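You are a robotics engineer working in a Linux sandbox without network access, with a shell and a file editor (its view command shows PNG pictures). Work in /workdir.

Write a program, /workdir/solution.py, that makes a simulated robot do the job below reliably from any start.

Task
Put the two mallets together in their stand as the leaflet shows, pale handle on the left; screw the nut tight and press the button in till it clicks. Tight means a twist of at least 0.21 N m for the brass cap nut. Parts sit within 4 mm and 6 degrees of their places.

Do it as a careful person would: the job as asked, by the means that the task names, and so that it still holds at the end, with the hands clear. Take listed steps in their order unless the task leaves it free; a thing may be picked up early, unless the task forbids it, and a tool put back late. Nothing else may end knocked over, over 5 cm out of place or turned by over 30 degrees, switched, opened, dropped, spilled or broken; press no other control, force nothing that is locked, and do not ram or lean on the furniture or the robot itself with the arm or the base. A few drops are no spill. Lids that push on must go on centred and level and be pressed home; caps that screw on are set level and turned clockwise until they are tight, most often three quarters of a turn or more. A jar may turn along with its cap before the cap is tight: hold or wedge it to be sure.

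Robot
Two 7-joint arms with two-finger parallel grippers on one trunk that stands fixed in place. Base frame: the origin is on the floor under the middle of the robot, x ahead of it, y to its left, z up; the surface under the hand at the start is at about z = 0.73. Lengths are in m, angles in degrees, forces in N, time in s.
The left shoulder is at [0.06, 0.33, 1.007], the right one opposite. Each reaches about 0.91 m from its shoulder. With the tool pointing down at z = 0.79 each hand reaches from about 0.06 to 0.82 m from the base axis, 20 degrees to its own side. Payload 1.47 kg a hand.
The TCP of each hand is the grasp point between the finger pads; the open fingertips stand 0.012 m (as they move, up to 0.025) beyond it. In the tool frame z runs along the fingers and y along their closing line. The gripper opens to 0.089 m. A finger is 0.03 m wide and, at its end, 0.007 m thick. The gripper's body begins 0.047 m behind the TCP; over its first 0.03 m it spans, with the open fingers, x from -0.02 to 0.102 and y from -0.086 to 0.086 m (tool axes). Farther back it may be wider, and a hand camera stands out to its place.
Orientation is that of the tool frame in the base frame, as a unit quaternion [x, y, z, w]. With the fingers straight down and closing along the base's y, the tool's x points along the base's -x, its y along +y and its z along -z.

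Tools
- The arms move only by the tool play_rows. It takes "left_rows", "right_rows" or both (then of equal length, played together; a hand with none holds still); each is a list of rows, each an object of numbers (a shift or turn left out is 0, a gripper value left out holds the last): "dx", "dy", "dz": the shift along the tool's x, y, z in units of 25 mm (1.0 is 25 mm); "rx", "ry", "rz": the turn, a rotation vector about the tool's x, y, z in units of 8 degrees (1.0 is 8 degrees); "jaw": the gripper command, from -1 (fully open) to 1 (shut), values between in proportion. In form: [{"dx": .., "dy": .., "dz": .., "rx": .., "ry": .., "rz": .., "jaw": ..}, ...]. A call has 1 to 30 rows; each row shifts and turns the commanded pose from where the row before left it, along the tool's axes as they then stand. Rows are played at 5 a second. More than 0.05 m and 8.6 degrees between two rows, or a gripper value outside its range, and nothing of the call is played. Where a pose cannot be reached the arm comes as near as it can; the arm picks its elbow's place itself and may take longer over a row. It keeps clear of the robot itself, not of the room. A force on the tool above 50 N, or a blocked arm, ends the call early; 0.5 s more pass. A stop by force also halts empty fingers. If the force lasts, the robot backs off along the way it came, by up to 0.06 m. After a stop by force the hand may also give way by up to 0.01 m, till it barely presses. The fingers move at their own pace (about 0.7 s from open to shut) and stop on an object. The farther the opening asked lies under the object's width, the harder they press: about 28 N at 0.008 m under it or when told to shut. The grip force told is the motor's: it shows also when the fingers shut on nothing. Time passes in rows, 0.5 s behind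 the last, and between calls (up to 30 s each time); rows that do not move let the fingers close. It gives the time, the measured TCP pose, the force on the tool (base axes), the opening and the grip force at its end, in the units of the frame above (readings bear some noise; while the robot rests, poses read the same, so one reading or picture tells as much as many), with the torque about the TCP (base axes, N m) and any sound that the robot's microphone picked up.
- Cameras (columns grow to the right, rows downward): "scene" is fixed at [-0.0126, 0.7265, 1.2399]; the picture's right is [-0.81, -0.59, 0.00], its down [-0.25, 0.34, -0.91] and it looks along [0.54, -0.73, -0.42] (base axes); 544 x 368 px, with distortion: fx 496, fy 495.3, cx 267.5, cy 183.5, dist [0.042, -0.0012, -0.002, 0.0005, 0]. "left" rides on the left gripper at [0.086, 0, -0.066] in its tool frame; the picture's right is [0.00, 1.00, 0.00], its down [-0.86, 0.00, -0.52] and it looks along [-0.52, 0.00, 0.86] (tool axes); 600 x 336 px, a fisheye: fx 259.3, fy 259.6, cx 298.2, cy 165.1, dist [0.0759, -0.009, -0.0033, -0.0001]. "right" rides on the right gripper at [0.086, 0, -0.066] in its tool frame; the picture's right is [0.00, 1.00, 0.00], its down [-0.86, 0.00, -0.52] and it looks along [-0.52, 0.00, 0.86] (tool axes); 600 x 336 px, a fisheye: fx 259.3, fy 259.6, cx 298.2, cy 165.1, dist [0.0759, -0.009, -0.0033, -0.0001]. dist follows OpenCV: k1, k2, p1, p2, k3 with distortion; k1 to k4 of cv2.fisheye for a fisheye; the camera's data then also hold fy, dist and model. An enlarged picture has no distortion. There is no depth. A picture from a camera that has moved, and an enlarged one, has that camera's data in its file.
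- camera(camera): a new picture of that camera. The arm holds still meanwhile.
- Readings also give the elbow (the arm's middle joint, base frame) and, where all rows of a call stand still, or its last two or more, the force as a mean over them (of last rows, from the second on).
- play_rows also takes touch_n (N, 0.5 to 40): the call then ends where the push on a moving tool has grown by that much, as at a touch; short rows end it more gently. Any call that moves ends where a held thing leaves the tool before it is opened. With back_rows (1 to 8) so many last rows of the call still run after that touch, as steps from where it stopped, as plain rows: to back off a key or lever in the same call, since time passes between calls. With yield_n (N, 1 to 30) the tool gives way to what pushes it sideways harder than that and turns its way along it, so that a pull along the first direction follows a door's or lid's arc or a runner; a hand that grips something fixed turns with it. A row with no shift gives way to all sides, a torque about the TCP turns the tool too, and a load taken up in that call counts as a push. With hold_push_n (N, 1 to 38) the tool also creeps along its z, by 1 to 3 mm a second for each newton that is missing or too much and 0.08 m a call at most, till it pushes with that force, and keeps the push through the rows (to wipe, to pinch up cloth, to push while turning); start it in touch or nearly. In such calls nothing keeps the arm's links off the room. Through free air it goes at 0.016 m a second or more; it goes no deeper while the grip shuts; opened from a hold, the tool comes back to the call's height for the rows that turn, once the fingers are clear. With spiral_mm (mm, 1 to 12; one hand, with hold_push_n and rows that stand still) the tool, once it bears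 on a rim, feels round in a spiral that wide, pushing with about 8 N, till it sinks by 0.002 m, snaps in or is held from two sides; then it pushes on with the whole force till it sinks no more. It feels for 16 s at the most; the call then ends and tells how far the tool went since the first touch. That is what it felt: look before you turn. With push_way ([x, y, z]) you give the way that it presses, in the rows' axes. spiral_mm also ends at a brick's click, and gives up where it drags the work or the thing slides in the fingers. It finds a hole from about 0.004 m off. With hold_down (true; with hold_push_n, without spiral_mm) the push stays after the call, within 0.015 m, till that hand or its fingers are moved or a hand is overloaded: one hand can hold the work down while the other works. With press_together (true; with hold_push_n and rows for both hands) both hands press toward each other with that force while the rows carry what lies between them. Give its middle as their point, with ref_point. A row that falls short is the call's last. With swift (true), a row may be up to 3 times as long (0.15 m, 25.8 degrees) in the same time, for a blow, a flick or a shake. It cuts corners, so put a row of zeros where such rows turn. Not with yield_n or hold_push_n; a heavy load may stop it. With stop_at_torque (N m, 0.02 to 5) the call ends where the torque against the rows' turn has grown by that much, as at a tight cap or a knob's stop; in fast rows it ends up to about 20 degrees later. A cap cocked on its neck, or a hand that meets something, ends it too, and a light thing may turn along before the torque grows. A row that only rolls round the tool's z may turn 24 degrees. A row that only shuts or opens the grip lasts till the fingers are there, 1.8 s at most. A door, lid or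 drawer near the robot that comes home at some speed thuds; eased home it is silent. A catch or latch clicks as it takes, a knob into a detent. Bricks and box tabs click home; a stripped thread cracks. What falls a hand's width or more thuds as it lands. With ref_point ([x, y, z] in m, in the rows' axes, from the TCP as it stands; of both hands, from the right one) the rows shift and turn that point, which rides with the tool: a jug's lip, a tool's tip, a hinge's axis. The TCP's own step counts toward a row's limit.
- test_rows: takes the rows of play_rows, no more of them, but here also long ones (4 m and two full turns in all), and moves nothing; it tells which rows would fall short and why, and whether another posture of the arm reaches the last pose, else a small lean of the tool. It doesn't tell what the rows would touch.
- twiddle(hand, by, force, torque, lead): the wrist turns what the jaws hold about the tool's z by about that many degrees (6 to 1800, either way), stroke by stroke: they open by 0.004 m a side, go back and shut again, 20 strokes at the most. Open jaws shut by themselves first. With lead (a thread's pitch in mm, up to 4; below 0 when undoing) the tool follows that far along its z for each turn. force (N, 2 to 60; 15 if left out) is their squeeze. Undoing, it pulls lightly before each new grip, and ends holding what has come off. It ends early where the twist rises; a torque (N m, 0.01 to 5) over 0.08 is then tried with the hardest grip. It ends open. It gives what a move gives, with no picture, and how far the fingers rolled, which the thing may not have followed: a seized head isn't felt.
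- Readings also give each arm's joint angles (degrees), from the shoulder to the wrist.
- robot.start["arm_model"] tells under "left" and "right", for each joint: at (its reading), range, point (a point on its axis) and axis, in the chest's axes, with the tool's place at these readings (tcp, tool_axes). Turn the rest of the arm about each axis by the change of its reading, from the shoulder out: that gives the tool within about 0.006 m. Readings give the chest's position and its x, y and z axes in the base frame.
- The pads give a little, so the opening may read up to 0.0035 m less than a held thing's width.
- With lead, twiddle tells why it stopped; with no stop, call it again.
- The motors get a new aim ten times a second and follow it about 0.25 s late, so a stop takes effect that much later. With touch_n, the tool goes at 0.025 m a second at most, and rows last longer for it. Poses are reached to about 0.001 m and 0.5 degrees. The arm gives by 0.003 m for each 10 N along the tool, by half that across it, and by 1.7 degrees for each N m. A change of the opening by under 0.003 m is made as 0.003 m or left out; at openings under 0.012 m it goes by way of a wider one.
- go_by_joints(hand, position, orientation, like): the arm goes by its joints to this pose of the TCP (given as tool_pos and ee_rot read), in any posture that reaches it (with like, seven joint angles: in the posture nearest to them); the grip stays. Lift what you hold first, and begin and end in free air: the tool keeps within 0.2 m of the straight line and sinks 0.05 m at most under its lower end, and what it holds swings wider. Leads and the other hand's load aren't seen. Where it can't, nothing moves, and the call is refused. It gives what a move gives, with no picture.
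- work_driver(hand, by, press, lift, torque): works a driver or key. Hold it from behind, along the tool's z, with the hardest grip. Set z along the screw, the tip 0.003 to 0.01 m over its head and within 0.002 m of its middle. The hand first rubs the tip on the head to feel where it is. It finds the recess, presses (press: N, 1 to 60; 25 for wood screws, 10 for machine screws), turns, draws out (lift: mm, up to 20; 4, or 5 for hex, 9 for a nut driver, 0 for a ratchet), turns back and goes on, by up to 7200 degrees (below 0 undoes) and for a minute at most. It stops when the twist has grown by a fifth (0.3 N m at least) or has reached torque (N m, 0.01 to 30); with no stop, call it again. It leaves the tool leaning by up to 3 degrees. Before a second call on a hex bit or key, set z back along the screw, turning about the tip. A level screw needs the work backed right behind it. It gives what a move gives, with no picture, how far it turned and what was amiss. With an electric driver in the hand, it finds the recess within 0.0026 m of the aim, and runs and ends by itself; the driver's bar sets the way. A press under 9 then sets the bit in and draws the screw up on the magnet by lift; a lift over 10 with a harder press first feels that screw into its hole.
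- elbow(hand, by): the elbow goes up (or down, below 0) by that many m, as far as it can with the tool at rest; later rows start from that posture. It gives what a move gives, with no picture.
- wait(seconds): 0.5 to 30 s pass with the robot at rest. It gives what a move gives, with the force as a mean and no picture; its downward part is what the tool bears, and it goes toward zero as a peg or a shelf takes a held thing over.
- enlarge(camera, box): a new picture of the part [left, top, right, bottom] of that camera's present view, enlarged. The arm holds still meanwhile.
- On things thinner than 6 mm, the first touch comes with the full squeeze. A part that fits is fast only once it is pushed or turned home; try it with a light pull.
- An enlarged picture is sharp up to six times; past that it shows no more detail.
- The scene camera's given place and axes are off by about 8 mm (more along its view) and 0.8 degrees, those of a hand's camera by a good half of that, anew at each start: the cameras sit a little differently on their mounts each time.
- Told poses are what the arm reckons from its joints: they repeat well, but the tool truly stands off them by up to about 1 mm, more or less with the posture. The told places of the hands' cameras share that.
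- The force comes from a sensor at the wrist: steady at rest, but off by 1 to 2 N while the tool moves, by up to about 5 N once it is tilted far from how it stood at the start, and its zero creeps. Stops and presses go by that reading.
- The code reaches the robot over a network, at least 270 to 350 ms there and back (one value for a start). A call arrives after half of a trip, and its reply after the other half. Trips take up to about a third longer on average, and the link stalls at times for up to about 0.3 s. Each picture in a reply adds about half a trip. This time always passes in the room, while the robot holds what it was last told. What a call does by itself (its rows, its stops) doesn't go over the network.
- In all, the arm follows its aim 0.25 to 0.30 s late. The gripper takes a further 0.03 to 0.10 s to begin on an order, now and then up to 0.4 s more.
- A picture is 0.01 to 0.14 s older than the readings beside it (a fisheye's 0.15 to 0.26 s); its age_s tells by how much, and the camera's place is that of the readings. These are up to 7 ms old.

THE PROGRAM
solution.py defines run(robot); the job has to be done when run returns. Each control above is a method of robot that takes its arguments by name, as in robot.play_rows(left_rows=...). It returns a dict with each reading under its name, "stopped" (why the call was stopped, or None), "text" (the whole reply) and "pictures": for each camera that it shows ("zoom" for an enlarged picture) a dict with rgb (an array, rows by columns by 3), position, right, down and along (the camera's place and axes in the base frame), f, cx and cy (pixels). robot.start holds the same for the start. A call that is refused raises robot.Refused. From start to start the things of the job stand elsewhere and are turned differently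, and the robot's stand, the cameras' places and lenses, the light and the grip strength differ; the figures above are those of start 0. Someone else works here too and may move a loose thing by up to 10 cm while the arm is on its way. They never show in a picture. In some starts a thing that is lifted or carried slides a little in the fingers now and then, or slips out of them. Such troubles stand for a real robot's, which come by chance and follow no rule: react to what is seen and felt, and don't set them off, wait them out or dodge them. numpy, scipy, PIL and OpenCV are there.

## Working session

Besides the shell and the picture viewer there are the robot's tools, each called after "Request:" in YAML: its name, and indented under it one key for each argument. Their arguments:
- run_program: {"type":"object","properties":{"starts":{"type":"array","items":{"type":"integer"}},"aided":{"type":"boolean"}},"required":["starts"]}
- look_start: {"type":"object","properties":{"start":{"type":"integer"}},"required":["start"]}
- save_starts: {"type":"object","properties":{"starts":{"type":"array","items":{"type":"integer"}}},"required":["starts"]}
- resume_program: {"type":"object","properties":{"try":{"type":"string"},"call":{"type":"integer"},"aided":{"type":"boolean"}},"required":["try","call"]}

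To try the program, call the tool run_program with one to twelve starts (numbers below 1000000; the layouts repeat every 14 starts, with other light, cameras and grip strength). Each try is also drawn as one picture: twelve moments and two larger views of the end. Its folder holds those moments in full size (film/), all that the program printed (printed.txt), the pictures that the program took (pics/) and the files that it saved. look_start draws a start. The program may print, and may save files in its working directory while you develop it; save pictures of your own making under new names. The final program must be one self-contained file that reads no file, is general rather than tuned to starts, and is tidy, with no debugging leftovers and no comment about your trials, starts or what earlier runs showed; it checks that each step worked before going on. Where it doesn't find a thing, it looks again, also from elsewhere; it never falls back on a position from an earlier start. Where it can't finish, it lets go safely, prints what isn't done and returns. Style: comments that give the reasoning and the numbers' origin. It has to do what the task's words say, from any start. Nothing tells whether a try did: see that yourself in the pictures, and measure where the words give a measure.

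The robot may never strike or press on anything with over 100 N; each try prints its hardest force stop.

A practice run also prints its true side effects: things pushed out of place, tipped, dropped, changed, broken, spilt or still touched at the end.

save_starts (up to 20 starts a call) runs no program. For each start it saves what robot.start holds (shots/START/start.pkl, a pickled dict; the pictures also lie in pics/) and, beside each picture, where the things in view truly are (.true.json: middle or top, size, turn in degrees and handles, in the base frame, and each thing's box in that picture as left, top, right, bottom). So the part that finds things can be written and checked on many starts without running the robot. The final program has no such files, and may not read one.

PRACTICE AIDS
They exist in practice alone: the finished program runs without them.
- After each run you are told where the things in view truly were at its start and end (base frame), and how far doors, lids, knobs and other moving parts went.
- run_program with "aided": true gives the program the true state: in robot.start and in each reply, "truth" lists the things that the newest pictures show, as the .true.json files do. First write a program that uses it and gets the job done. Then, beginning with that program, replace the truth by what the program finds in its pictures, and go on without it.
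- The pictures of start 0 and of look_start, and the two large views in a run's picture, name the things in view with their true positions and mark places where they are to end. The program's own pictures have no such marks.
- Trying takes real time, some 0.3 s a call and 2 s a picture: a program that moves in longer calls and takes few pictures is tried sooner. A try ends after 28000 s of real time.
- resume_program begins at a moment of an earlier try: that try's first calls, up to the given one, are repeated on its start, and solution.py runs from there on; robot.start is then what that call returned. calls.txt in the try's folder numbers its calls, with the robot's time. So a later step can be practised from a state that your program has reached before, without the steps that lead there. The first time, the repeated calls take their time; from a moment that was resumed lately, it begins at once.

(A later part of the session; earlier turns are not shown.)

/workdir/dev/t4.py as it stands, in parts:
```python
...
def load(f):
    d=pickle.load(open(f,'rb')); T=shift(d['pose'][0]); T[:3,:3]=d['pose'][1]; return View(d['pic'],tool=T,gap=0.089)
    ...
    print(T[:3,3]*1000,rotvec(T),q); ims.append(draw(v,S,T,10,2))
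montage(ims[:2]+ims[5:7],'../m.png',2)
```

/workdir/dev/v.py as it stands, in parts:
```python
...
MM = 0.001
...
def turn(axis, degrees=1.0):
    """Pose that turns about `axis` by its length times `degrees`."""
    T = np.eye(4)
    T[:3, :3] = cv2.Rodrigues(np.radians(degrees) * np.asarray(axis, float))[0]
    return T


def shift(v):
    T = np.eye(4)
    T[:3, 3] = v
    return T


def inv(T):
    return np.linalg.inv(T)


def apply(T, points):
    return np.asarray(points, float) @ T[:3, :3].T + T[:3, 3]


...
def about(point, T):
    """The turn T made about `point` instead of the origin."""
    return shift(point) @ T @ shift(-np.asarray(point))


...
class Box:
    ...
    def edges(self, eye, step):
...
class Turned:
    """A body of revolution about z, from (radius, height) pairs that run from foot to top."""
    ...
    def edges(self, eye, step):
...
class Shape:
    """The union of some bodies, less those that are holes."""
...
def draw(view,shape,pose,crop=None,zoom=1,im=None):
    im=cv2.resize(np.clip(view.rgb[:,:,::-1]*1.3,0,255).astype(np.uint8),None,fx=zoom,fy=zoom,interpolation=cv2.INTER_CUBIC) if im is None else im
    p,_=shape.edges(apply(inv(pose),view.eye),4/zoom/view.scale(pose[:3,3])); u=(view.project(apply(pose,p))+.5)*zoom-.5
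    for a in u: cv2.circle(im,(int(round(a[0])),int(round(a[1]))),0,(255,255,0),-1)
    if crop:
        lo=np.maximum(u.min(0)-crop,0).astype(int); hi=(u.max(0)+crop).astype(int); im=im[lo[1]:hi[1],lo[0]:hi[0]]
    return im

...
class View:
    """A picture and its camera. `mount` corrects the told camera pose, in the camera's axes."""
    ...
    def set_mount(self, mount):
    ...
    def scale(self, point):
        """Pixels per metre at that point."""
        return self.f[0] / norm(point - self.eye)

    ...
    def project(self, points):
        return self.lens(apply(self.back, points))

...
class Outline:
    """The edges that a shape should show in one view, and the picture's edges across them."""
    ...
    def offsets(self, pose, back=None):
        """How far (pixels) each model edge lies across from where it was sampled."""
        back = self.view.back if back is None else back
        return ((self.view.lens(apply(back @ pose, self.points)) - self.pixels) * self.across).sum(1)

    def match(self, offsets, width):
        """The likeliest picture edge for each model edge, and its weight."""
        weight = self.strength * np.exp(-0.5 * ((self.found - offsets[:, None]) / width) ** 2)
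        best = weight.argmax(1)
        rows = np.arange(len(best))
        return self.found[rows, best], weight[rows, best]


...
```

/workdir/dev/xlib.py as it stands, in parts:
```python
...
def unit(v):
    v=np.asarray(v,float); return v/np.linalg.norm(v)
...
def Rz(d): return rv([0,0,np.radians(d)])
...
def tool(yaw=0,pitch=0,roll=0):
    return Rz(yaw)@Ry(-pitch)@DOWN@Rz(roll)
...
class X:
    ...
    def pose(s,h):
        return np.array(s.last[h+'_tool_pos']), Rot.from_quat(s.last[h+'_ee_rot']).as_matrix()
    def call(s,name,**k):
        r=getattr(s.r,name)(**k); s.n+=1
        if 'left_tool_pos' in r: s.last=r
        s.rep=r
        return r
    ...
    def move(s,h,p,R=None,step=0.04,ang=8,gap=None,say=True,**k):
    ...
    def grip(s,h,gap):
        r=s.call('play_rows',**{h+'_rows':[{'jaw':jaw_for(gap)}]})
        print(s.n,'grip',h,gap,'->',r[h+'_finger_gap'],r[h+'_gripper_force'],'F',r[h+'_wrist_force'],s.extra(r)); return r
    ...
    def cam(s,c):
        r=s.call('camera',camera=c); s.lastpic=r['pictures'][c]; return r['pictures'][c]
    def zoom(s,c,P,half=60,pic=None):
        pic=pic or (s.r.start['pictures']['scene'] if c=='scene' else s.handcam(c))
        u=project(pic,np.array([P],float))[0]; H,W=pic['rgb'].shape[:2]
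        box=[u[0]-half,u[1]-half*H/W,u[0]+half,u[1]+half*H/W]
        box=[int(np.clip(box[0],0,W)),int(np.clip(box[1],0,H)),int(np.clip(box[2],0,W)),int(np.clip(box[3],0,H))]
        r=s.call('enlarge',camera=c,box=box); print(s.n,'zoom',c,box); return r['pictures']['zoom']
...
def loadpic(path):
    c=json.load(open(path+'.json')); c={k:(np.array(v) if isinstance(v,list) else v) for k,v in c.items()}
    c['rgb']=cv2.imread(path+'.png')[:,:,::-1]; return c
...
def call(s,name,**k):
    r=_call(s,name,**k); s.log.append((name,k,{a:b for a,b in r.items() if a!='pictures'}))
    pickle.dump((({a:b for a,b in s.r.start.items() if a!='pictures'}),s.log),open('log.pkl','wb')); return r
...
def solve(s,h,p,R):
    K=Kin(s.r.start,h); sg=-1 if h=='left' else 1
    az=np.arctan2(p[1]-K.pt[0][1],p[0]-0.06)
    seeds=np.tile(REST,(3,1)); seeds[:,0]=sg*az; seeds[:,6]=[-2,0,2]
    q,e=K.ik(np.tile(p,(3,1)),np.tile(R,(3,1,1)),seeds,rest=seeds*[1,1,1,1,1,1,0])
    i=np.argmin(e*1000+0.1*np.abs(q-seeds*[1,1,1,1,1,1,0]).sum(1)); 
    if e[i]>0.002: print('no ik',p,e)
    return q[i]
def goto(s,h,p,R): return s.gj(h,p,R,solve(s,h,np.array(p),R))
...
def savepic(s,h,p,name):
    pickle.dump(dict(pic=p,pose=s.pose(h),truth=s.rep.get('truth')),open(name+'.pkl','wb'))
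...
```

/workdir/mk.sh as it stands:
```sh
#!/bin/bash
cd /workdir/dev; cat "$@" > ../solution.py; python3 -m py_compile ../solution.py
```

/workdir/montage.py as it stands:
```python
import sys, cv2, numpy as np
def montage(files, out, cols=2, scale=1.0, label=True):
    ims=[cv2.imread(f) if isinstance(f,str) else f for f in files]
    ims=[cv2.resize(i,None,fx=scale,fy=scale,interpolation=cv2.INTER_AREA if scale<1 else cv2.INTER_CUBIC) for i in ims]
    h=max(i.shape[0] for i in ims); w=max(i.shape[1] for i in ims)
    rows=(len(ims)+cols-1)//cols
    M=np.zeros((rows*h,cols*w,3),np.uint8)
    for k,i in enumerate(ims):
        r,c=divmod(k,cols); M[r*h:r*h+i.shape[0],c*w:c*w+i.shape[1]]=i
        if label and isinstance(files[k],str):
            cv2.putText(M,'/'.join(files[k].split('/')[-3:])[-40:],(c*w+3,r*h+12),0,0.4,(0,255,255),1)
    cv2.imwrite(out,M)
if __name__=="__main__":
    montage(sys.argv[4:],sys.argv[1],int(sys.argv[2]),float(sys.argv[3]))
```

View /workdir/m.png

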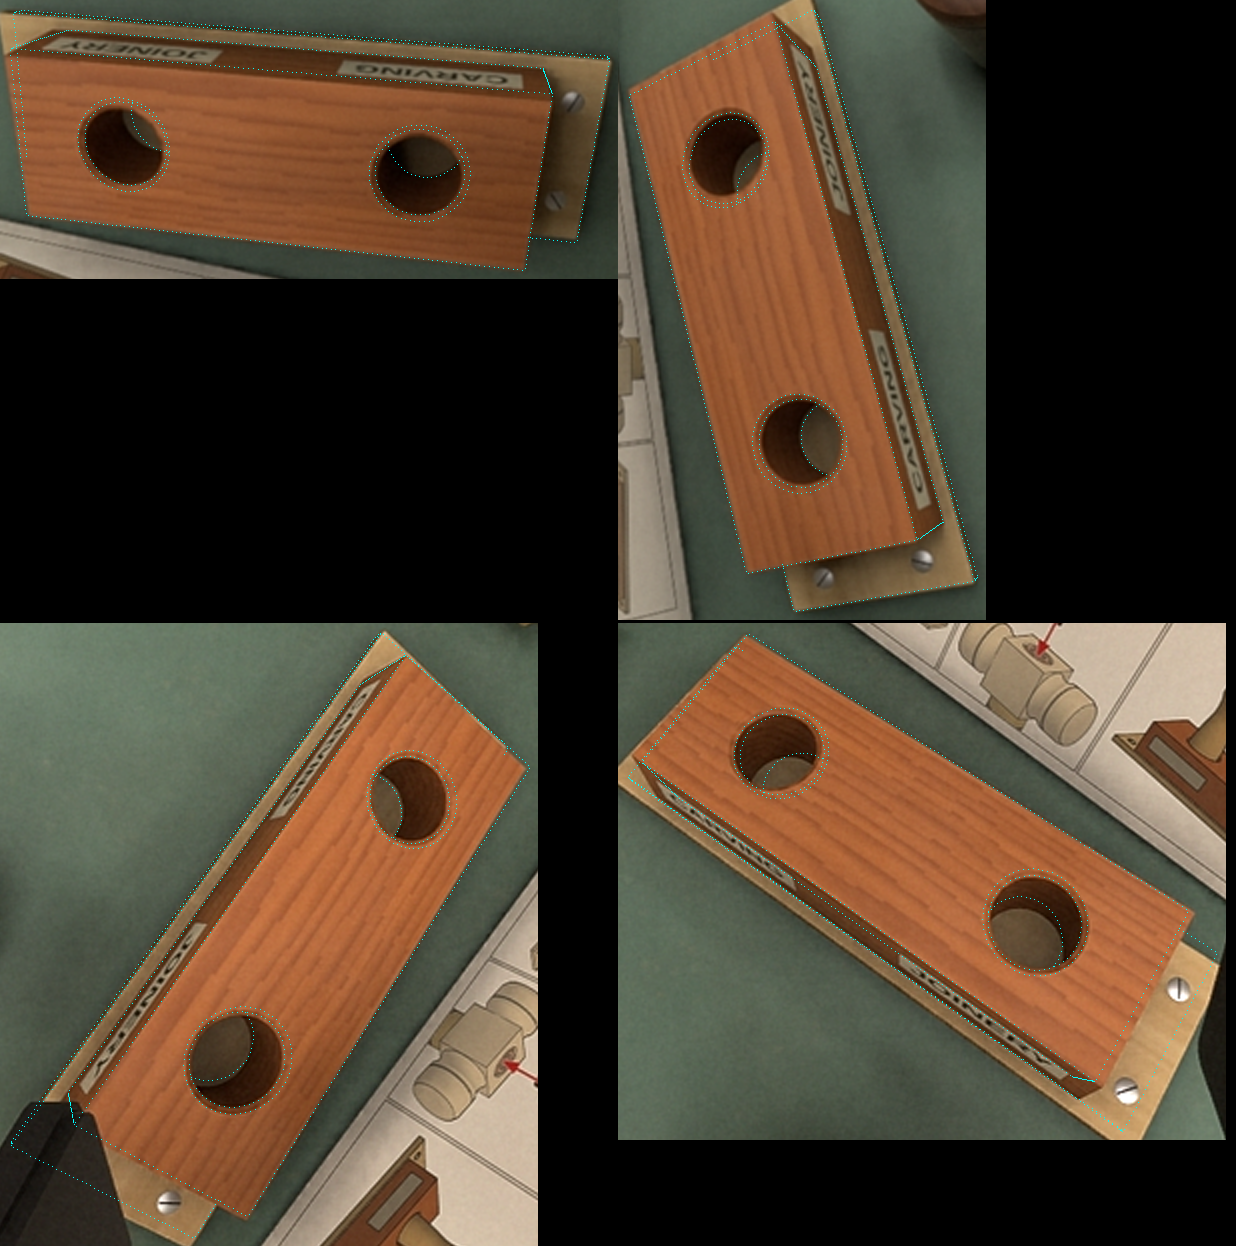

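```bash
cd /workdir/dev; cat > t5.py <<'EOF'
from v import *
import xlib,glob,pickle,sys; sys.path.insert(0,'..')
from scipy.spatial import cKDTree
from montage import montage
np.set_printoptions(precision=2,suppress=True,linewidth=170)
def handle(L,stud,R=15.5,T=10.5,SH=120,WR=12,WZ=90,C=110,BC=4,BR=12,TC=1,SR=3.5,SL=10):
    p=[(0,0),(BR,0),(R-.8,BC*.6),(R,BC*1.6),(R,48),(R-.6,60),(WR+1.6,72),(WR+.3,WZ-7),(WR,WZ),(WR+.5,WZ+7),(WR+1.8,C-6),(R,C),(R,SH),(T,SH),(T,L-TC),(T-TC,L)]
    p+=[(SR,L),(SR,L+SL),(0,L+SL)] if stud else [(0,L)]
    return Shape(Turned(p))
def pale(L=208,**k): return handle(L,True,**k)
def brown(L=180,**k): return handle(L,False,**k)
def ferrule(R=15.5,H=14,B=11.2,C=1,CO=.6):
    return Shape(Turned([(0,0),(R,0),(R,H-CO),(R-CO,H),(0,H)]),Turned([(0,-1),(B+C,-1),(B+C,0),(B,C),(B,H-C),(B+C,H),(B+C,H+1),(0,H+1)],hole=True))
def nut(R=14.5,K=10.5,H=16):
    return Shape(Turned([(0,0),(R,0),(R,K)]+[(R*.97*s,K+(H-K)*(1-s*s)) for s in (.9,.75,.55,.3,0)]))
def button(R=13.5,SR=5,SL=12,K=21,H=25):
    return Shape(Turned([(0,0),(SR,0),(SR,SL),(R,SL),(R,K),(R-.7,K+1.5),(R-2.5,K+2.7),(R-7,H-.3),(0,H)]))
def head(R0=22,R=27.5,K=68,H=75,RT=24,B=11.2,C=1):
    return Shape(Turned([(0,0),(R0-2,0),(R0,3),(R,K),(RT,H),(0,H)]),Turned([(0,-1),(B,-1),(B,H-C),(B+C,H),(B+C,H+1),(0,H+1)],hole=True))
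def cross(A=21,W=23,L=54,R=22,N=18,NZ=27,K=35,C=3,B=11.2):
    p=[(0,A),(R-1,A),(N,NZ),(R,K),(R,L-C-2),(R-C,L),(0,L)]
    return Shape(Box((-A,-W,0),(A,W,46)),*[Turned(p,frame=shift(Z*.023)@turn(Y,s)) for s in (90,-90)],Turned([(0,-1),(B,-1),(B,45),(B+1,46),(B+1,47),(0,47)],hole=True))
def block(): return Shape(Box((-95,-30,0),(95,30,20)))
import inspect
def dflt(f,base=None): return {k:p.default for g in (f,base) if g for k,p in inspect.signature(g).parameters.items() if isinstance(p.default,(int,float))}
up=lambda x,y,z,a: shift([x,y,z])@turn(Z,a)
lie=lambda x,y,L: up(x,y,.7575,-26)@shift(-X*L/2)@turn(Y,90)
OBJ=[(stand,up(.623,.07,.73,0),3),(pale,lie(.548,.295,.218),.4),(brown,lie(.562,.366,.18),.4),(ferrule,up(.52,-.163,.75,0),.3),(ferrule,up(.525,-.213,.75,0),.3),(nut,up(.529,-.26,.75,0),.3),
 (button,up(.452,-.213,.73,0),.3),(head,up(.509,-.011,.73,0),.3),(cross,up(.691,-.347,.73,7),.3),(block,up(.527,-.235,.73,-85),.3)]
DIM={f:dflt(f,handle if f in(pale,brown) else None) for f,_,_ in OBJ}
V=[]
CAM=np.eye(4); CAM[:3,:3]=np.array([[0,1,0],[-.855,0,-.518],[-.518,0,.855]]).T; CAM[:3,3]=[.086,0,-.066]
for f in sorted(glob.glob('../runs/00[34]_start0/pics/*_zoom.png')):
    n=int(f.split('/')[-1][:3]); h=0 if n<18 else 1
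    v=View(xlib.loadpic(f[:-4])); v.tool=v.told@inv(CAM); v.gap=.089; v.h=h; v.name=f[8:11]+'/'+str(n); V.append(v)
keys={}; 
for v in V: v.g=keys.setdefault(tuple(v.told[:3,3].round(3)),len(keys))
names=[(f,k) for f in DIM for k in DIM[f]]
nm=12; no=3*len(OBJ); nd=len(names); nv=6*len(keys)
sig=np.r_[[3]*3,[.4]*3,[3]*3,[.4]*3,[s for _,_,q in OBJ for s in (q,q,.3)],[3]*nd,([.4]*3+[.05]*3)*len(keys)]
x=np.zeros(len(sig)); x[:12]=[-1.3,-2,-3.7,-.12,.03,.58,1.55,-1.48,-3,.54,.02,-.42]
six=lambda a: shift(a[:3]*MM)@turn(a[3:])
def dims(f,x): return {k:DIM[f][k]+x[nm+no+i] for i,(g,k) in enumerate(names) if g is f}
def opose(j,x): a=x[nm+3*j:nm+3*j+3]; T=OBJ[j][1]; return shift([a[0]*MM,a[1]*MM,0])@about(T[:3,3],turn(Z,a[2]))@T
def mount(v,x): o=nm+no+nd+6*v.g; return six(x[6*v.h:6*v.h+6])@six(x[o:o+6])
for width in [2.5,2,1.5,1.2,1,.8,.6,.5,.4,.3]:
    A=np.diag(1/sig**2); b=-x/sig**2; S={f:f(**dims(f,x)) for f in DIM}
    SD={(g,k):g(**{**dims(g,x),k:dims(g,x)[k]+.25}) for g,k in names}; sc=[]
    for v in V:
        v.set_mount(mount(v,x))
        for j,(f,_,_) in enumerate(OBJ):
            T=opose(j,x); u=v.project(apply(T,S[f].middle))
            if apply(v.back@T,S[f].middle)[2]<.05 or np.abs(u-300).max()>300+S[f].radius*v.scale(T[:3,3]) or v.scale(T[:3,3])<1100: continue
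            o=Outline(v,S[f],T,2*width*MM)
            if len(o.points)<30: continue
            now=o.offsets(T); found,w=o.match(now,max(1.2,width*MM*o.scale)); sc.append(w.mean()); w=w/max(1,o.scale/2500)**2
            idx=list(range(6*v.h,6*v.h+6))+list(range(nm+3*j,nm+3*j+3))+list(range(nm+no+nd+6*v.g,nm+no+nd+6*v.g+6)); J=[]
            for i in idx:
                y=x.copy(); y[i]+=.01; J.append((o.offsets(opose(j,y),inv(v.told@mount(v,y)))-now)*100)
            eye=apply(inv(T),v.eye)
            for i,(g,k) in enumerate(names):
                if g is f:
                    P=np.vstack([apply(bd.frame,p) for bd in SD[g,k].bodies for p,t in bd.edges(apply(bd.back,eye),.25*MM)])
                    d,n=cKDTree(P).query(o.points); idx.append(nm+no+i)
                    J.append((((v.project(apply(T,P[n]))-o.pixels)*o.across).sum(1)-now)/.25*(d<.5*MM))
            J=np.array(J).T; A[np.ix_(idx,idx)]+=J.T@(w[:,None]*J); b[idx]+=J.T@(w*(found-now))
    x=x+np.linalg.solve(A,b); print(width,np.mean(sc).round(3),x[:12])
sd=np.sqrt(np.diag(np.linalg.inv(A)))
for f in DIM: print(f.__name__,{k:round(float(a),1) for k,a in dims(f,x).items()})
print([ (opose(j,x)[:3,3]*1000).round(1).tolist() for j in range(len(OBJ))],x[nm:nm+no]); print(x[nm+no+nd:].reshape(-1,6).std(0))
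pickle.dump(x[:12],open('mount0.pkl','wb'))
S={f:f(**dims(f,x)) for f in DIM}; ims=[]
for n,j in [('004/27',0),('003/9',1),('003/31',3),('003/22',3),('003/32',5),('003/33',6),('003/36',7),('003/28',8),('003/35',8)]:
    v=[v for v in V if v.name==n][0]; v.set_mount(mount(v,x)); im=draw(v,S[OBJ[j][0]],opose(j,x),8,2); k=min(1,440/max(im.shape)); ims.append(cv2.resize(im,None,fx=k,fy=k,interpolation=cv2.INTER_AREA))
montage(ims,'../m.png',3)
EOF
time python3 t5.py
```

```text
2.5 0.667 [-3.77 -2.54 -6.93 -0.11  0.48  0.65  0.87 -1.82 -4.42  0.51  0.06 -0.19]
2 0.772 [-3.54 -1.13 -7.79  0.21  0.44  0.61  0.94 -2.37 -4.11  0.44  0.01 -0.21]
1.5 0.775 [-3.13 -1.06 -7.38  0.25  0.33  0.56  0.99 -3.03 -3.82  0.34  0.01 -0.25]
1.2 0.761 [-3.21 -1.44 -7.35  0.19  0.33  0.56  1.12 -3.29 -3.79  0.3  -0.01 -0.24]
1 0.737 [-3.52 -1.66 -7.15  0.16  0.35  0.57  1.15 -3.43 -3.71  0.29 -0.01 -0.22]
0.8 0.726 [-3.82 -1.77 -7.13  0.14  0.4   0.59  1.25 -3.41 -3.74  0.3  -0.03 -0.19]
0.6 0.714 [-3.94 -1.82 -6.86  0.12  0.41  0.6   1.41 -3.35 -3.53  0.32 -0.05 -0.18]
0.5 0.693 [-4.13 -1.79 -6.88  0.12  0.44  0.6   1.58 -3.32 -3.56  0.33 -0.08 -0.17]
0.4 0.676 [-4.5  -2.1  -6.96  0.07  0.5   0.6   1.75 -3.34 -3.52  0.33 -0.12 -0.17]
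0.3 0.664 [-4.65 -2.33 -6.97  0.02  0.52  0.59  1.91 -3.37 -3.51  0.33 -0.15 -0.17]
stand {'L': 207.7, 'W': 68.8, 'H': 52.6, 'S': 117.4, 'D': 34.1, 'C': -0.0, 'PL': 257.8, 'PW': 77.6, 'PH': 8.5}
pale {'L': 206.7, 'R': 15.9, 'T': 11.0, 'SH': 121.2, 'WR': 12.0, 'WZ': 88.6, 'C': 108.8, 'BC': 4.1, 'BR': 9.3, 'TC': 1.4, 'SR': 3.9, 'SL': 9.0}
brown {'L': 178.8, 'R': 15.9, 'T': 11.0, 'SH': 119.9, 'WR': 12.0, 'WZ': 88.5, 'C': 108.6, 'BC': 3.1, 'BR': 10.3, 'TC': 0.8, 'SR': 3.4, 'SL': 9.9}
ferrule {'R': 15.3, 'H': 13.0, 'B': 12.3, 'C': 0.0, 'CO': 0.0}
nut {'R': 15.1, 'K': 10.6, 'H': 17.7}
button {'R': 13.9, 'SR': 4.6, 'SL': 13.3, 'K': 21.4, 'H': 25.1}
head {'R0': 22.8, 'R': 27.1, 'K': 70.7, 'H': 73.7, 'RT': 26.2, 'B': 11.8, 'C': 0.9}
cross {'A': 19.8, 'W': 22.8, 'L': 53.1, 'R': 22.5, 'N': 18.1, 'NZ': 23.1, 'K': 33.0, 'C': 2.0, 'B': 11.0}
block {}
[[624.1, 69.3, 730.0], [450.1, 343.1, 757.5], [480.9, 405.5, 757.5], [519.9, -163.2, 750.0], [524.7, -213.2, 750.0], [529.3, -260.0, 750.0], [451.5, -213.3, 730.0], [509.9, -10.7, 730.0], [690.9, -347.4, 730.0], [526.9, -235.1, 730.0]] [ 1.1  -0.72 -0.08  0.08  0.28 -0.1  -0.19  0.06 -0.14 -0.07 -0.18  0.   -0.27 -0.2   0.    0.28  0.04 -0.   -0.53 -0.25 -0.    0.88  0.35  0.   -0.11 -0.39  0.08 -0.08
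 -0.11  0.48]
[0.63 0.98 0.44 0.09 0.09 0.06]
real	0m17.687s
user	0m17.412s
sys	0m0.540s
```

View /workdir/m.png

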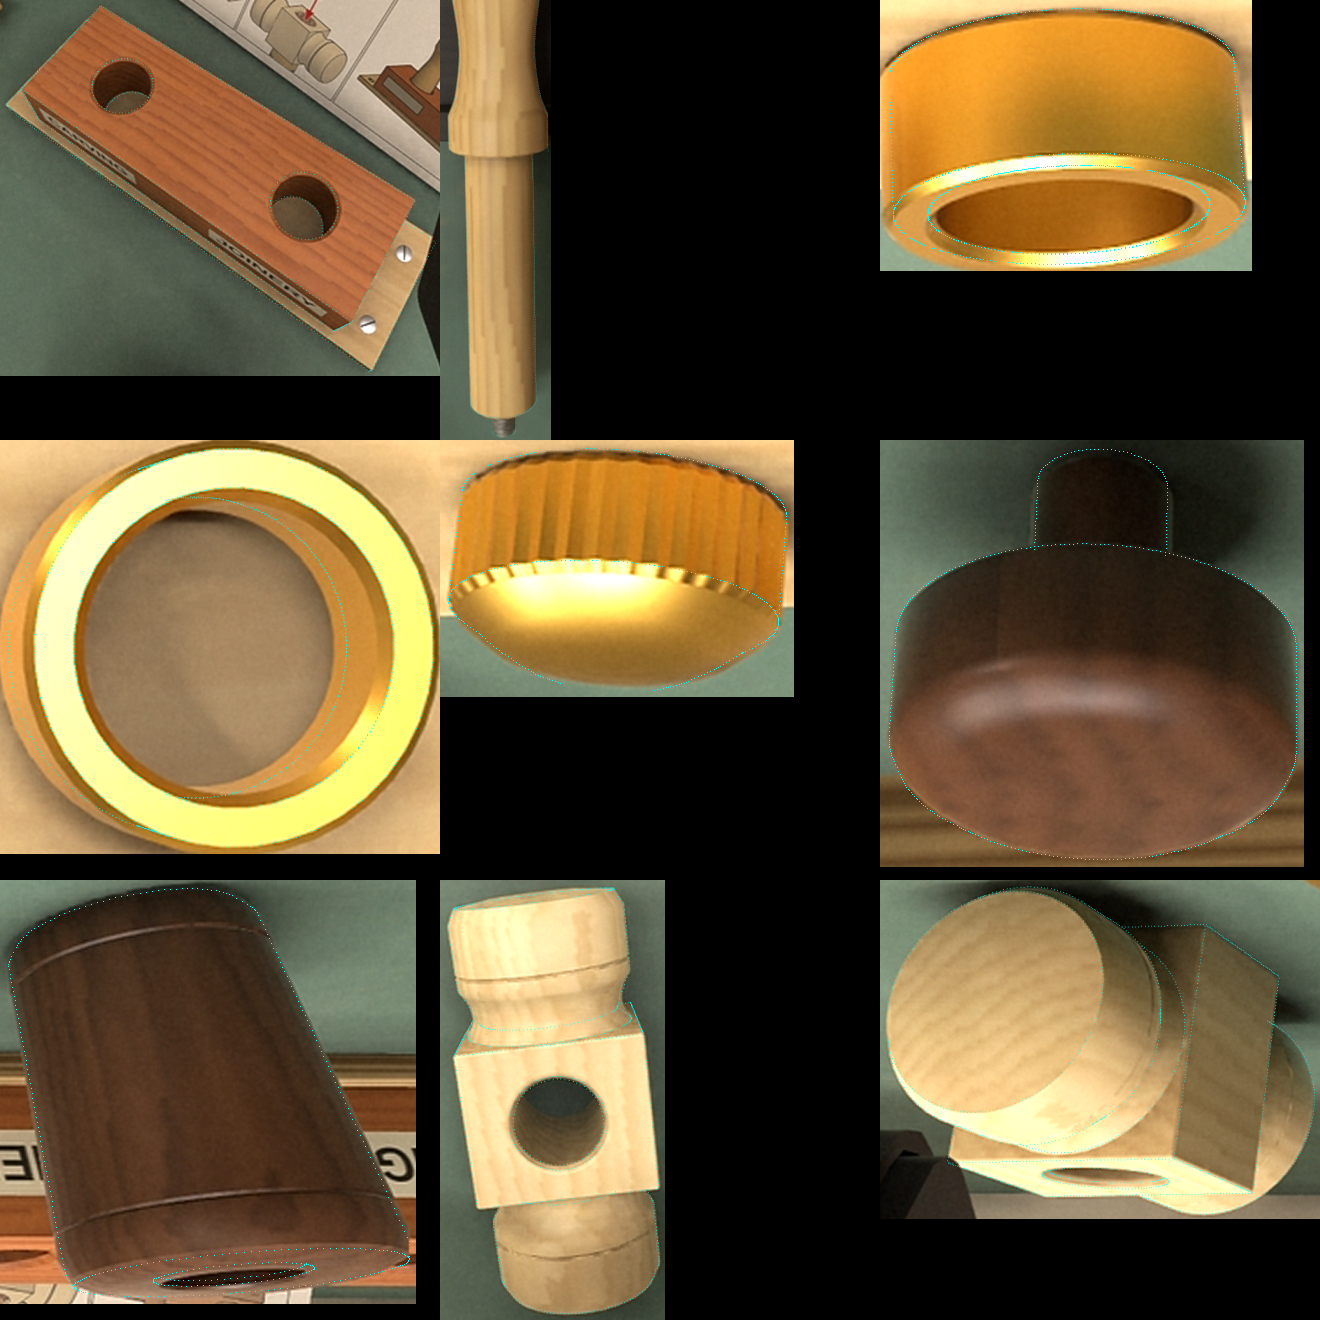

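```bash
cd /workdir/dev; cat >> xlib.py <<'EOF'
def tr(s,*names):
    r=s.call('camera',camera='scene')
    for t in r['truth']:
        if any(n in t['name'] for n in names): print('   T',t['name'],t['centre'],t['yaw'],t['tilt'],t['foot_top_z'])
    return r['truth']
X.tr=tr
def gpose(P,R,depth=0.008): return np.array(P,float)-depth*R[:,2]
UP=np.array([0,0,1.])
EOF
cat > e3.py <<'EOF'
def run(robot):
    x=X(robot)
    HL=np.array([0.6241,0.0693+0.059,0.738]); HR=np.array([0.6241,0.0693-0.059,0.738])
    d=Rz(-26)@[1,0,0]
    x.goto('right',[0.35,-0.3,1.05],tool(0,20,180))
    for name,butt,H in (('pale stud',[0.4501,0.3431,0.7575],HL),('brown',[0.4809,0.4055,0.7575],HR)):
        R=tool(-26,-10,180); G=np.array(butt)+0.14*d; p=gpose(G,R)
        x.goto('left',p+0.12*UP,R); x.grip('left',0.05)
        x.move('left',p+0.03*UP,R); x.move('left',p,R,step=0.01)
        x.grip('left',0.0)
        x.move('left',p+0.1*UP,R,step=0.02); x.tr(name)
        x.cam('left')
        R2=tool(-20 if H is HL else -10,80,180); p2=gpose(H+0.14*UP,R2)
        x.move('left',[0.5,0.28,1.0],tool(-20,80,180)); x.tr(name)
        x.move('left',p2+0.12*UP,R2)
        x.move('left',p2+0.06*UP,R2); x.tr(name); x.cam('left')
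        x.zoom('scene',H+0.06*UP,45)
        x.move('left',p2-0.01*UP,R2,step=0.005,touch_n=6); x.tr(name)
        x.grip('left',0.05)
        p3,_=x.pose('left'); x.move('left',p3-0.06*R2[:,2],R2,step=0.02); x.tr(name)
        x.move('left',[0.45,0.3,1.0],tool(-20,30,180))
        x.zoom('scene',H+0.11*UP,90)
EOF
/workdir/mk.sh xlib.py e3.py
```

```text
(no output)
```

Request:
run_program:
  starts: [0]
  aided: true

```text
start 0: the program ran to its end; ended at 68 s after 45 calls; force stops 0; side effects: none; picture: runs/005_start0/film.png
truly, at the start (base frame, m): pale studded handle middle [0.548, 0.295, 0.758], turned -116.0 degrees; brass ferrule middle [0.52, -0.163, 0.757], turned -85.0 degrees; dark tapered head middle [0.509, -0.011, 0.767], turned -11.0 degrees; brown bored handle middle [0.562, 0.366, 0.758], turned -116.0 degrees; brass ferrule middle [0.525, -0.213, 0.757], turned -85.0 degrees; pale cross head middle [0.691, -0.347, 0.753], turned -173.0 degrees; brass cap nut middle [0.529, -0.26, 0.758], turned -85.0 degrees; dark wooden button middle [0.452, -0.213, 0.742], turned 68.0 degrees; fittings block middle [0.527, -0.235, 0.74], turned -85.0 degrees; handle cradle middle [0.528, 0.344, 0.741], turned -116.0 degrees; mallet leaflet middle [0.792, -0.021, 0.863], turned -96.0 degrees
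truly, at the end (base frame, m): pale studded handle middle [0.625, 0.13, 0.847], turned -117.0 degrees; brass ferrule middle [0.52, -0.163, 0.757], turned -85.0 degrees; dark tapered head middle [0.509, -0.011, 0.767], turned -11.0 degrees; brown bored handle middle [0.625, 0.01, 0.828], turned -100.0 degrees; brass ferrule middle [0.525, -0.213, 0.757], turned -85.0 degrees; pale cross head middle [0.691, -0.347, 0.753], turned -173.0 degrees; brass cap nut middle [0.529, -0.26, 0.758], turned -85.0 degrees; dark wooden button middle [0.452, -0.213, 0.742], turned 68.0 degrees; mallet leaflet middle [0.792, -0.021, 0.863], turned -96.0 degrees; fittings block middle [0.527, -0.235, 0.74], turned -85.0 degrees; handle cradle middle [0.528, 0.344, 0.741], turned -116.0 degrees; pale segment middle [0.475, -0.519, 0.741], turned -80.0 degrees; pale segment middle [0.547, -0.519, 0.741], turned -82.0 degrees; pale segment middle [0.475, -0.597, 0.741], turned -106.0 degrees
0.0] gap 0.0504 left joints allow a turn about the tool's z of: [180.0, -230.0]
27 move left [0.608  0.3435 0.7654] err [-0.7798  0.1809 -0.8785] 0.22 F [0.0, 0.4, -0.1] M [-0.07, 0.0, 0.02] gap 0.0504 left joints allow a turn about the tool's z of: [180.0, -230.0]
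28 grip left 0.0 -> 0.0211 27.3 F [0.0, 0.6, 0.1] left joints allow a turn about the tool's z of: [180.0, -230.0]
29 move left [0.608  0.3435 0.8654] err [ 0.0202 -0.6191 -0.4785] 0.16 F [-0.2, 0.2, -0.7] M [-0.05, -0.07, 0.0] gap 0.0211 left joints allow a turn about the tool's z of: [180.0, -230.0]
   T brown bored handle [0.563, 0.366, 0.858] -116.0 90 [0.842, 0.874]
32 move left [0.5  0.28 1.  ] err [-0.6  0.6 -0.6] 0.27 F [0.3, 0.1, -0.7] M [-0.02, 0.03, -0.03] gap 0.0211 left joints allow a turn about the tool's z of: [50.0, -360.0]
   T brown bored handle [0.506, 0.278, 0.949] -110.0 0 [0.859, 1.04]
34 move left [0.6163 0.0117 0.9994] err [ 0.3588 -0.5681  0.8108] 0.46 F [0.4, -0.2, -0.8] M [0.0, 0.01, 0.01] gap 0.0211 left joints allow a turn about the tool's z of: [140.0, -280.0]
35 move left [0.6163 0.0117 0.9394] err [-0.0412  0.1319  1.4108] 0.27 F [0.3, 0.1, -0.4] M [-0.01, 0.04, -0.03] gap 0.0211 left joints allow a turn about the tool's z of: [140.0, -270.0]
   T brown bored handle [0.624, 0.012, 0.891] -100.0 0 [0.801, 0.981]
38 zoom scene [179, 153, 269, 214]
39 move left [0.6163 0.0117 0.8694] err [ 0.2588 -0.2681 42.6108] 0.12 F [-0.1, -0.3, -0.6] M [-0.03, 0.01, 0.01] gap 0.0211 left joints allow a turn about the tool's z of: [140.0, -260.0] | stopped in row 8 (left hand): the force on the tool changed by as much as was asked; the commanded pose now lies on the row's line, as far along as the tool got
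   T brown bored handle [0.624, 0.011, 0.863] -100.0 0 [0.773, 0.954]
41 grip left 0.05 -> 0.0504 0.1 F [0.0, 0.0, 0.5] left joints allow a turn about the tool's z of: [140.0, -260.0]
42 move left [0.5577 0.0226 0.9224] err [ 1.0908 -0.9606 -0.4189] 0.20 F [0.2, 0.0, 0.6] M [0.0, 0.08, 0.0] gap 0.0504 left joints allow a turn about the tool's z of: [10.0, 0.0]
   T brown bored handle [0.625, 0.01, 0.828] -100.0 0 [0.738, 0.918]
44 move left [0.45 0.3  1.  ] err [ 107.8 -276.   -77.1] 50.25 F [0.1, 0.0, -0.3] M [-0.03, -0.04, -0.02] gap 0.0504 left hand out of reach, approached as far as the arm can: row 1 (row 1: the arm would meet the robot's body; short by 0.036 m and 6.0 degrees) | left joints allow a turn about the tool's z of: [10.0, 0.0]
45 zoom scene [133, 101, 313, 223]
```

```bash
cd /workdir; cat > pr.sh <<'EOF'
#!/bin/bash
d=$(ls -d /workdir/runs/${1:-}* | tail -1); sed -e 's/\(left\|right\) joints allow a turn about the tool.s z of: \[[^]]*\]//g' -e 's/; the commanded pose now lies on the row.s line, as far along as the tool got//' $d/printed.txt
EOF
chmod +x pr.sh; ./pr.sh | head -24; python3 - <<'EOF'
import pickle
st,log=pickle.load(open('/workdir/runs/005_start0/log.pkl','rb'))
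for i,(n,k,r) in enumerate(log):
    if 'left_tool_pos' in r and i+1 in (2,5,7,10,12,17,20,22,23,29,32,34,39,42,44): print(i+1,n,r['time_s'],r['left_joint angles'],r['left_elbow'],r['stopped'])
EOF
ls runs/005_start0/pics | grep png | tr '\n' ' '; P=runs/005_start0/pics; python3 montage.py m.png 3 0.8 $(ls $P/*left.png | sed -n 2,3p) $P/*zoom.png
```

```text
1 gj right [ 0.35 -0.3   1.05] err [-0.1 -0.1 -0.1] 0.31 dt 3.8 [4.5, -56.0, 2.3, 152.0, -0.3, 63.9, 6.4] [  5. -56.   2. 152.  -0.  64.   6.] 
2 gj left [0.5772 0.2811 0.8854] err [ 0.0202  0.4809 -0.3785] 0.16 dt 3.7 [5.1, 21.2, 1.7, 101.7, -4.1, 66.6, -17.3] [  5.  21.   2. 102.  -4.  67. -17.] 
3 grip left 0.05 -> 0.0499 0.1 F [-0.2, 0.0, 0.3] 
4 move left [0.5772 0.2811 0.7954] err [0.1202 0.0809 0.8215] 0.27 F [0.2, -0.1, 0.3] M [0.02, 0.02, 0.0] gap 0.0499 
5 move left [0.5772 0.2811 0.7654] err [-0.9798  0.6809 -0.6785] 0.42 F [-0.2, 0.0, 0.4] M [0.0, -0.04, 0.0] gap 0.0499 
6 grip left 0.0 -> 0.0211 27.5 F [0.0, 0.1, 0.3] 
7 move left [0.5772 0.2811 0.8654] err [-0.2798 -0.0191 -0.7785] 0.25 F [0.1, 0.1, -1.1] M [-0.03, 0.0, 0.0] gap 0.0211 
   T pale studded handle [0.549, 0.295, 0.858] -116.0 90 [0.841, 0.874]
10 move left [0.5  0.28 1.  ] err [ 0.1 -0.7  0.7] 0.57 F [-0.5, 0.1, -1.0] M [-0.02, -0.04, 0.02] gap 0.0211 
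   T pale studded handle [0.507, 0.277, 0.969] -110.0 1 [0.86, 1.079]
12 move left [0.6167 0.131  0.9994] err [-0.8967 -0.3946 -0.9892] 0.48 F [0.0, 0.2, -1.0] M [-0.02, -0.03, -0.02] gap 0.0211 
13 move left [0.6167 0.131  0.9394] err [ 0.0033  0.5054 -0.1892] 0.40 F [-0.1, -0.4, -0.8] M [0.0, 0.03, 0.06] gap 0.0211 
   T pale studded handle [0.624, 0.13, 0.909] -110.0 0 [0.8, 1.018]
16 zoom scene [139, 174, 229, 235]
17 move left [0.6167 0.131  0.8694] err [-0.0967  0.4054 52.6108] 0.88 F [0.0, -0.2, -0.6] M [0.01, 0.03, 0.02] gap 0.0211 left hand out of reach, approached as far as the arm can: row 5 (row 5: joint 5 at its end (1 is at the shoulder); short by 0.007 m and 0.0 degrees) | 
   T pale studded handle [0.624, 0.13, 0.892] -110.0 0 [0.782, 1.001]
19 grip left 0.05 -> 0.0504 0.1 F [0.0, -0.3, 0.1] 
20 move left [0.5612 0.1515 0.9325] err [ 0.225   0.0906 -0.7189] 0.30 F [0.1, 0.0, 0.0] M [0.0, 0.01, -0.01] gap 0.0504 
   T pale studded handle [0.625, 0.13, 0.847] -117.0 0 [0.738, 0.956]
22 move left [0.45 0.3  1.  ] err [ 0.2 -0.2 -1.1] 0.26 F [0.1, 0.0, -0.2] M [-0.01, 0.0, -0.01] gap 0.0504 
23 zoom scene [92, 120, 272, 242]
24 gj left [0.608  0.3435 0.8854] err [0.1202 0.4809 0.2215] 0.27 dt 4.1 [-2.6, 26.2, 3.4, 94.2, -6.1, 68.7, -22.7] [ -2.  26.   3.  94.  -6.  69. -23.] 
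25 grip left 0.05 -> 0.0504 0.1 F [-0.1, -0.1, 0.0] 
26 move left [0.608  0.3435 0.7954] err [-0.7798  0.1809  0.5215] 0.14 F [0.1, 0.0, 0.7] M [-0.01, -0.01, 0.0] gap 0.0504 
2 go_by_joints 7.5 [5.1, 21.2, 1.7, 101.7, -4.1, 66.6, -17.3] [0.2139, 0.315, 1.261] None
5 play_rows 12.1 [5.2, 32.4, 1.4, 106.2, -5.1, 51.4, -16.1] [0.2602, 0.3109, 1.2261] None
7 play_rows 15.6 [4.9, 22.7, 2.0, 102.9, -4.3, 64.0, -17.1] [0.221, 0.3139, 1.2571] None
10 play_rows 20.1 [9.2, -27.9, -9.2, 160.7, 149.0, 35.6, -161.9] [-0.029, 0.3531, 1.29] None
12 play_rows 23.6 [-72.8, -42.5, 90.3, 134.2, 166.7, 39.4, -127.4] [0.052, 0.1252, 1.2232] None
17 play_rows 28.3 [-78.1, -65.8, 99.5, 136.3, 175.1, 49.8, -112.3] [0.0552, 0.054, 1.1191] None
20 play_rows 32.5 [-65.6, -74.1, 95.3, 148.4, 175.6, 51.6, -102.6] [-0.0089, 0.0499, 1.0818] None
22 play_rows 36.2 [-63.6, -61.0, 48.7, 148.9, 69.3, 69.7, -67.2] [-0.0107, 0.098, 1.1791] None
29 play_rows 48.2 [-2.3, 27.6, 3.2, 95.6, -6.5, 66.0, -22.2] [0.2419, 0.334, 1.2421] None
32 play_rows 52.6 [-1.6, -27.8, 1.6, 161.3, 146.1, 37.9, -155.3] [-0.0299, 0.3262, 1.2911] None
34 play_rows 56.0 [-72.3, -70.6, 95.0, 111.1, 171.6, 10.9, -100.0] [0.025, 0.049, 1.1003] None
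39 play_rows 61.3 [-71.3, -95.4, 97.7, 111.8, 167.7, 14.6, -71.7] [0.0159, 0.038, 0.972] stopped in row 8 (left hand): the force on the tool changed by as much as was asked; the commanded pose now lies on the row's line, as far along as the tool got
42 play_rows 65.5 [-59.8, -94.6, 98.4, 122.9, 165.4, 14.3, -68.8] [-0.0421, 0.0521, 0.9759] None
44 play_rows 67.1 [-59.6, -93.4, 98.4, 123.6, 164.3, 14.8, -68.8] [-0.043, 0.0521, 0.982] None
000_left.png 000_right.png 000_scene.png 010_scene.png 011_left.png 013_scene.png 016_scene.png 017_left.png 018_zoom.png 020_scene.png 023_scene.png 025_zoom.png 034_scene.png 035_left.png 037_scene.png 040_scene.png 041_left.png 042_zoom.png 044_scene.png 047_scene.png 049_zoom.png 
```

View /workdir/m.png

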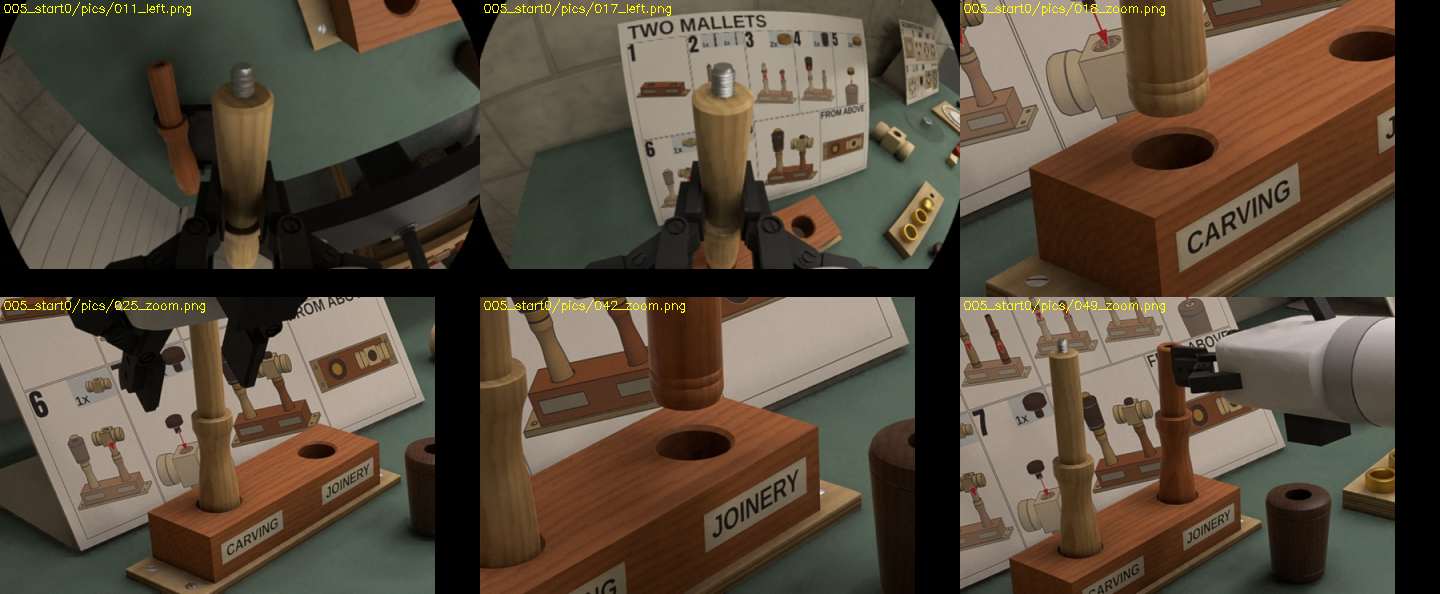

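```bash
cd /workdir/dev; cat > e4.py <<'EOF'
def run(robot):
    x=X(robot); sc=robot.start['pictures']['scene']
    P=np.array([0.45,0.25,0.92]); a=unit(P+[0,0,.08]-sc['position']); r=unit(np.cross(a,UP)); d=np.cross(a,r)
    R1=np.array([r,-a,d]).T; R1[:,1]=np.cross(R1[:,2],R1[:,0])
    for k,R in enumerate((R1,R1@Rz(90))):
        x.goto('left',P,R)
        for g in ((0.089,0.03) if k==0 else (0.0,0.03,0.055,0.089)):
            x.grip('left',g); x.savepic('left',x.zoom('scene',P-0.04*d,85),f'g{k}_{g}')
        x.savepic('left',x.zoom('scene',P-0.13*d,190),f'w{k}')
    x.goto('left',[0.62,0.1,0.98],tool(-20,75,180))
    for g in (0.089,0.055,0.03,0.0):
        x.grip('left',g); x.savepic('left',x.cam('left'),f'f{g}')
    for dz in (-.05,-.05,.1):
        p,R=x.pose('left'); x.move('left',p+dz*UP,R,step=0.02); print(x.last['left_joint angles'])
EOF
/workdir/mk.sh xlib.py e4.py
```

```text
(no output)
```

Request:
run_program:
  starts: [0]

```text
start 0: the program ran to its end; ended at 37 s after 28 calls; force stops 0; side effects: none; picture: runs/006_start0/film.png
truly, at the start (base frame, m): pale studded handle middle [0.548, 0.295, 0.758], turned -116.0 degrees; brass ferrule middle [0.52, -0.163, 0.757], turned -85.0 degrees; dark tapered head middle [0.509, -0.011, 0.767], turned -11.0 degrees; brown bored handle middle [0.562, 0.366, 0.758], turned -116.0 degrees; brass ferrule middle [0.525, -0.213, 0.757], turned -85.0 degrees; pale cross head middle [0.691, -0.347, 0.753], turned -173.0 degrees; brass cap nut middle [0.529, -0.26, 0.758], turned -85.0 degrees; dark wooden button middle [0.452, -0.213, 0.742], turned 68.0 degrees; fittings block middle [0.527, -0.235, 0.74], turned -85.0 degrees; handle cradle middle [0.528, 0.344, 0.741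], turned -116.0 degrees; mallet leaflet middle [0.792, -0.021, 0.863], turned -96.0 degrees
truly, at the end (base frame, m): pale studded handle middle [0.548, 0.295, 0.758], turned -116.0 degrees; brass ferrule middle [0.52, -0.163, 0.757], turned -85.0 degrees; dark tapered head middle [0.509, -0.011, 0.767], turned -11.0 degrees; brown bored handle middle [0.562, 0.366, 0.758], turned -116.0 degrees; brass ferrule middle [0.525, -0.213, 0.757], turned -85.0 degrees; pale cross head middle [0.691, -0.347, 0.753], turned -173.0 degrees; brass cap nut middle [0.529, -0.26, 0.758], turned -85.0 degrees; dark wooden button middle [0.452, -0.213, 0.742], turned 68.0 degrees; mallet leaflet middle [0.792, -0.021, 0.863], turned -96.0 degrees; fittings block middle [0.527, -0.235, 0.74], turned -85.0 degrees; handle cradle middle [0.528, 0.344, 0.741], turned -116.0 degrees
1 gj left [0.45 0.25 0.92] err [-0.2  0.2 -0.3] 0.26 dt 1.7 [21.7, 2.9, -4.8, 120.0, -9.6, 74.7, -114.9] [  12.    3.    5.  120.  -10.   75. -115.] 
2 grip left 0.089 -> 0.0888 0.0 F [0.0, 0.0, 0.2] left joints allow a turn about the tool's z of: [60.0, -290.0]
3 zoom scene [118, 108, 288, 223]
4 grip left 0.03 -> 0.03 0.1 F [0.0, 0.0, 0.3] left joints allow a turn about the tool's z of: [60.0, -290.0]
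5 zoom scene [118, 108, 288, 223]
6 zoom scene [9, 0, 389, 232]
7 gj left [0.45 0.25 0.92] err [-0.1  0.1 -0.4] 0.07 dt 7.4 [24.6, 3.1, -7.8, 119.9, -9.4, 74.8, 154.9] [ 18.   3.  -1. 120. -10.  75. 155.] 
8 grip left 0.0 -> 0.0 22.5 F [-0.2, 0.2, 0.3] left joints allow a turn about the tool's z of: [330.0, -20.0]
9 zoom scene [118, 108, 288, 223]
10 grip left 0.03 -> 0.03 0.0 F [-0.1, 0.1, 0.3] left joints allow a turn about the tool's z of: [330.0, -20.0]
11 zoom scene [118, 108, 288, 223]
12 grip left 0.055 -> 0.0547 0.1 F [-0.1, 0.2, 0.2] left joints allow a turn about the tool's z of: [330.0, -20.0]
13 zoom scene [118, 108, 288, 223]
14 grip left 0.089 -> 0.0888 0.1 F [0.0, 0.2, 0.2] left joints allow a turn about the tool's z of: [330.0, -20.0]
15 zoom scene [118, 108, 288, 223]
16 zoom scene [9, 0, 389, 232]
17 gj left [0.62 0.1  0.98] err [ 0.3  0.3 -0.1] 0.24 dt 5.1 [26.5, 20.7, -2.1, 138.3, 5.4, -53.8, -1.2] [ 25.  21.  -1. 138.   5. -54.  -2.] 
18 grip left 0.089 -> 0.0888 0.0 F [0.0, 0.0, -0.1] left joints allow a turn about the tool's z of: [300.0, -300.0]
20 grip left 0.055 -> 0.0547 0.0 F [0.1, -0.1, 0.2] left joints allow a turn about the tool's z of: [300.0, -300.0]
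22 grip left 0.03 -> 0.03 0.0 F [0.1, -0.1, 0.3] left joints allow a turn about the tool's z of: [300.0, -300.0]
24 grip left 0.0 -> 0.0 22.9 F [0.2, -0.2, 0.3] left joints allow a turn about the tool's z of: [300.0, -300.0]
26 move left [0.6198 0.0998 0.9302] err [0.7 0.1 0. ] 0.14 F [0.0, 0.0, 0.1] M [-0.02, 0.02, -0.01] gap 0.0 left joints allow a turn about the tool's z of: [300.0, -290.0]
[25.8, 29.8, -1.8, 136.4, 4.3, -61.1, 0.0]
27 move left [0.6205 0.0999 0.8802] err [-0.7  0.2 -0.1] 0.07 F [0.2, -0.5, 0.1] M [0.01, 0.04, 0.06] gap 0.0 left joints allow a turn about the tool's z of: [290.0, -290.0]
[25.5, 39.3, -1.5, 133.2, 4.2, -67.4, 0.6]
28 move left [0.6198 0.1001 0.9801] err [-0.7 -0.1 -0.4] 0.14 F [-0.2, -0.3, 0.1] M [0.0, 0.0, 0.06] gap 0.0 left joints allow a turn about the tool's z of: [300.0, -300.0]
[25.8, 20.5, -1.5, 138.4, 5.1, -53.8, -1.2]
```

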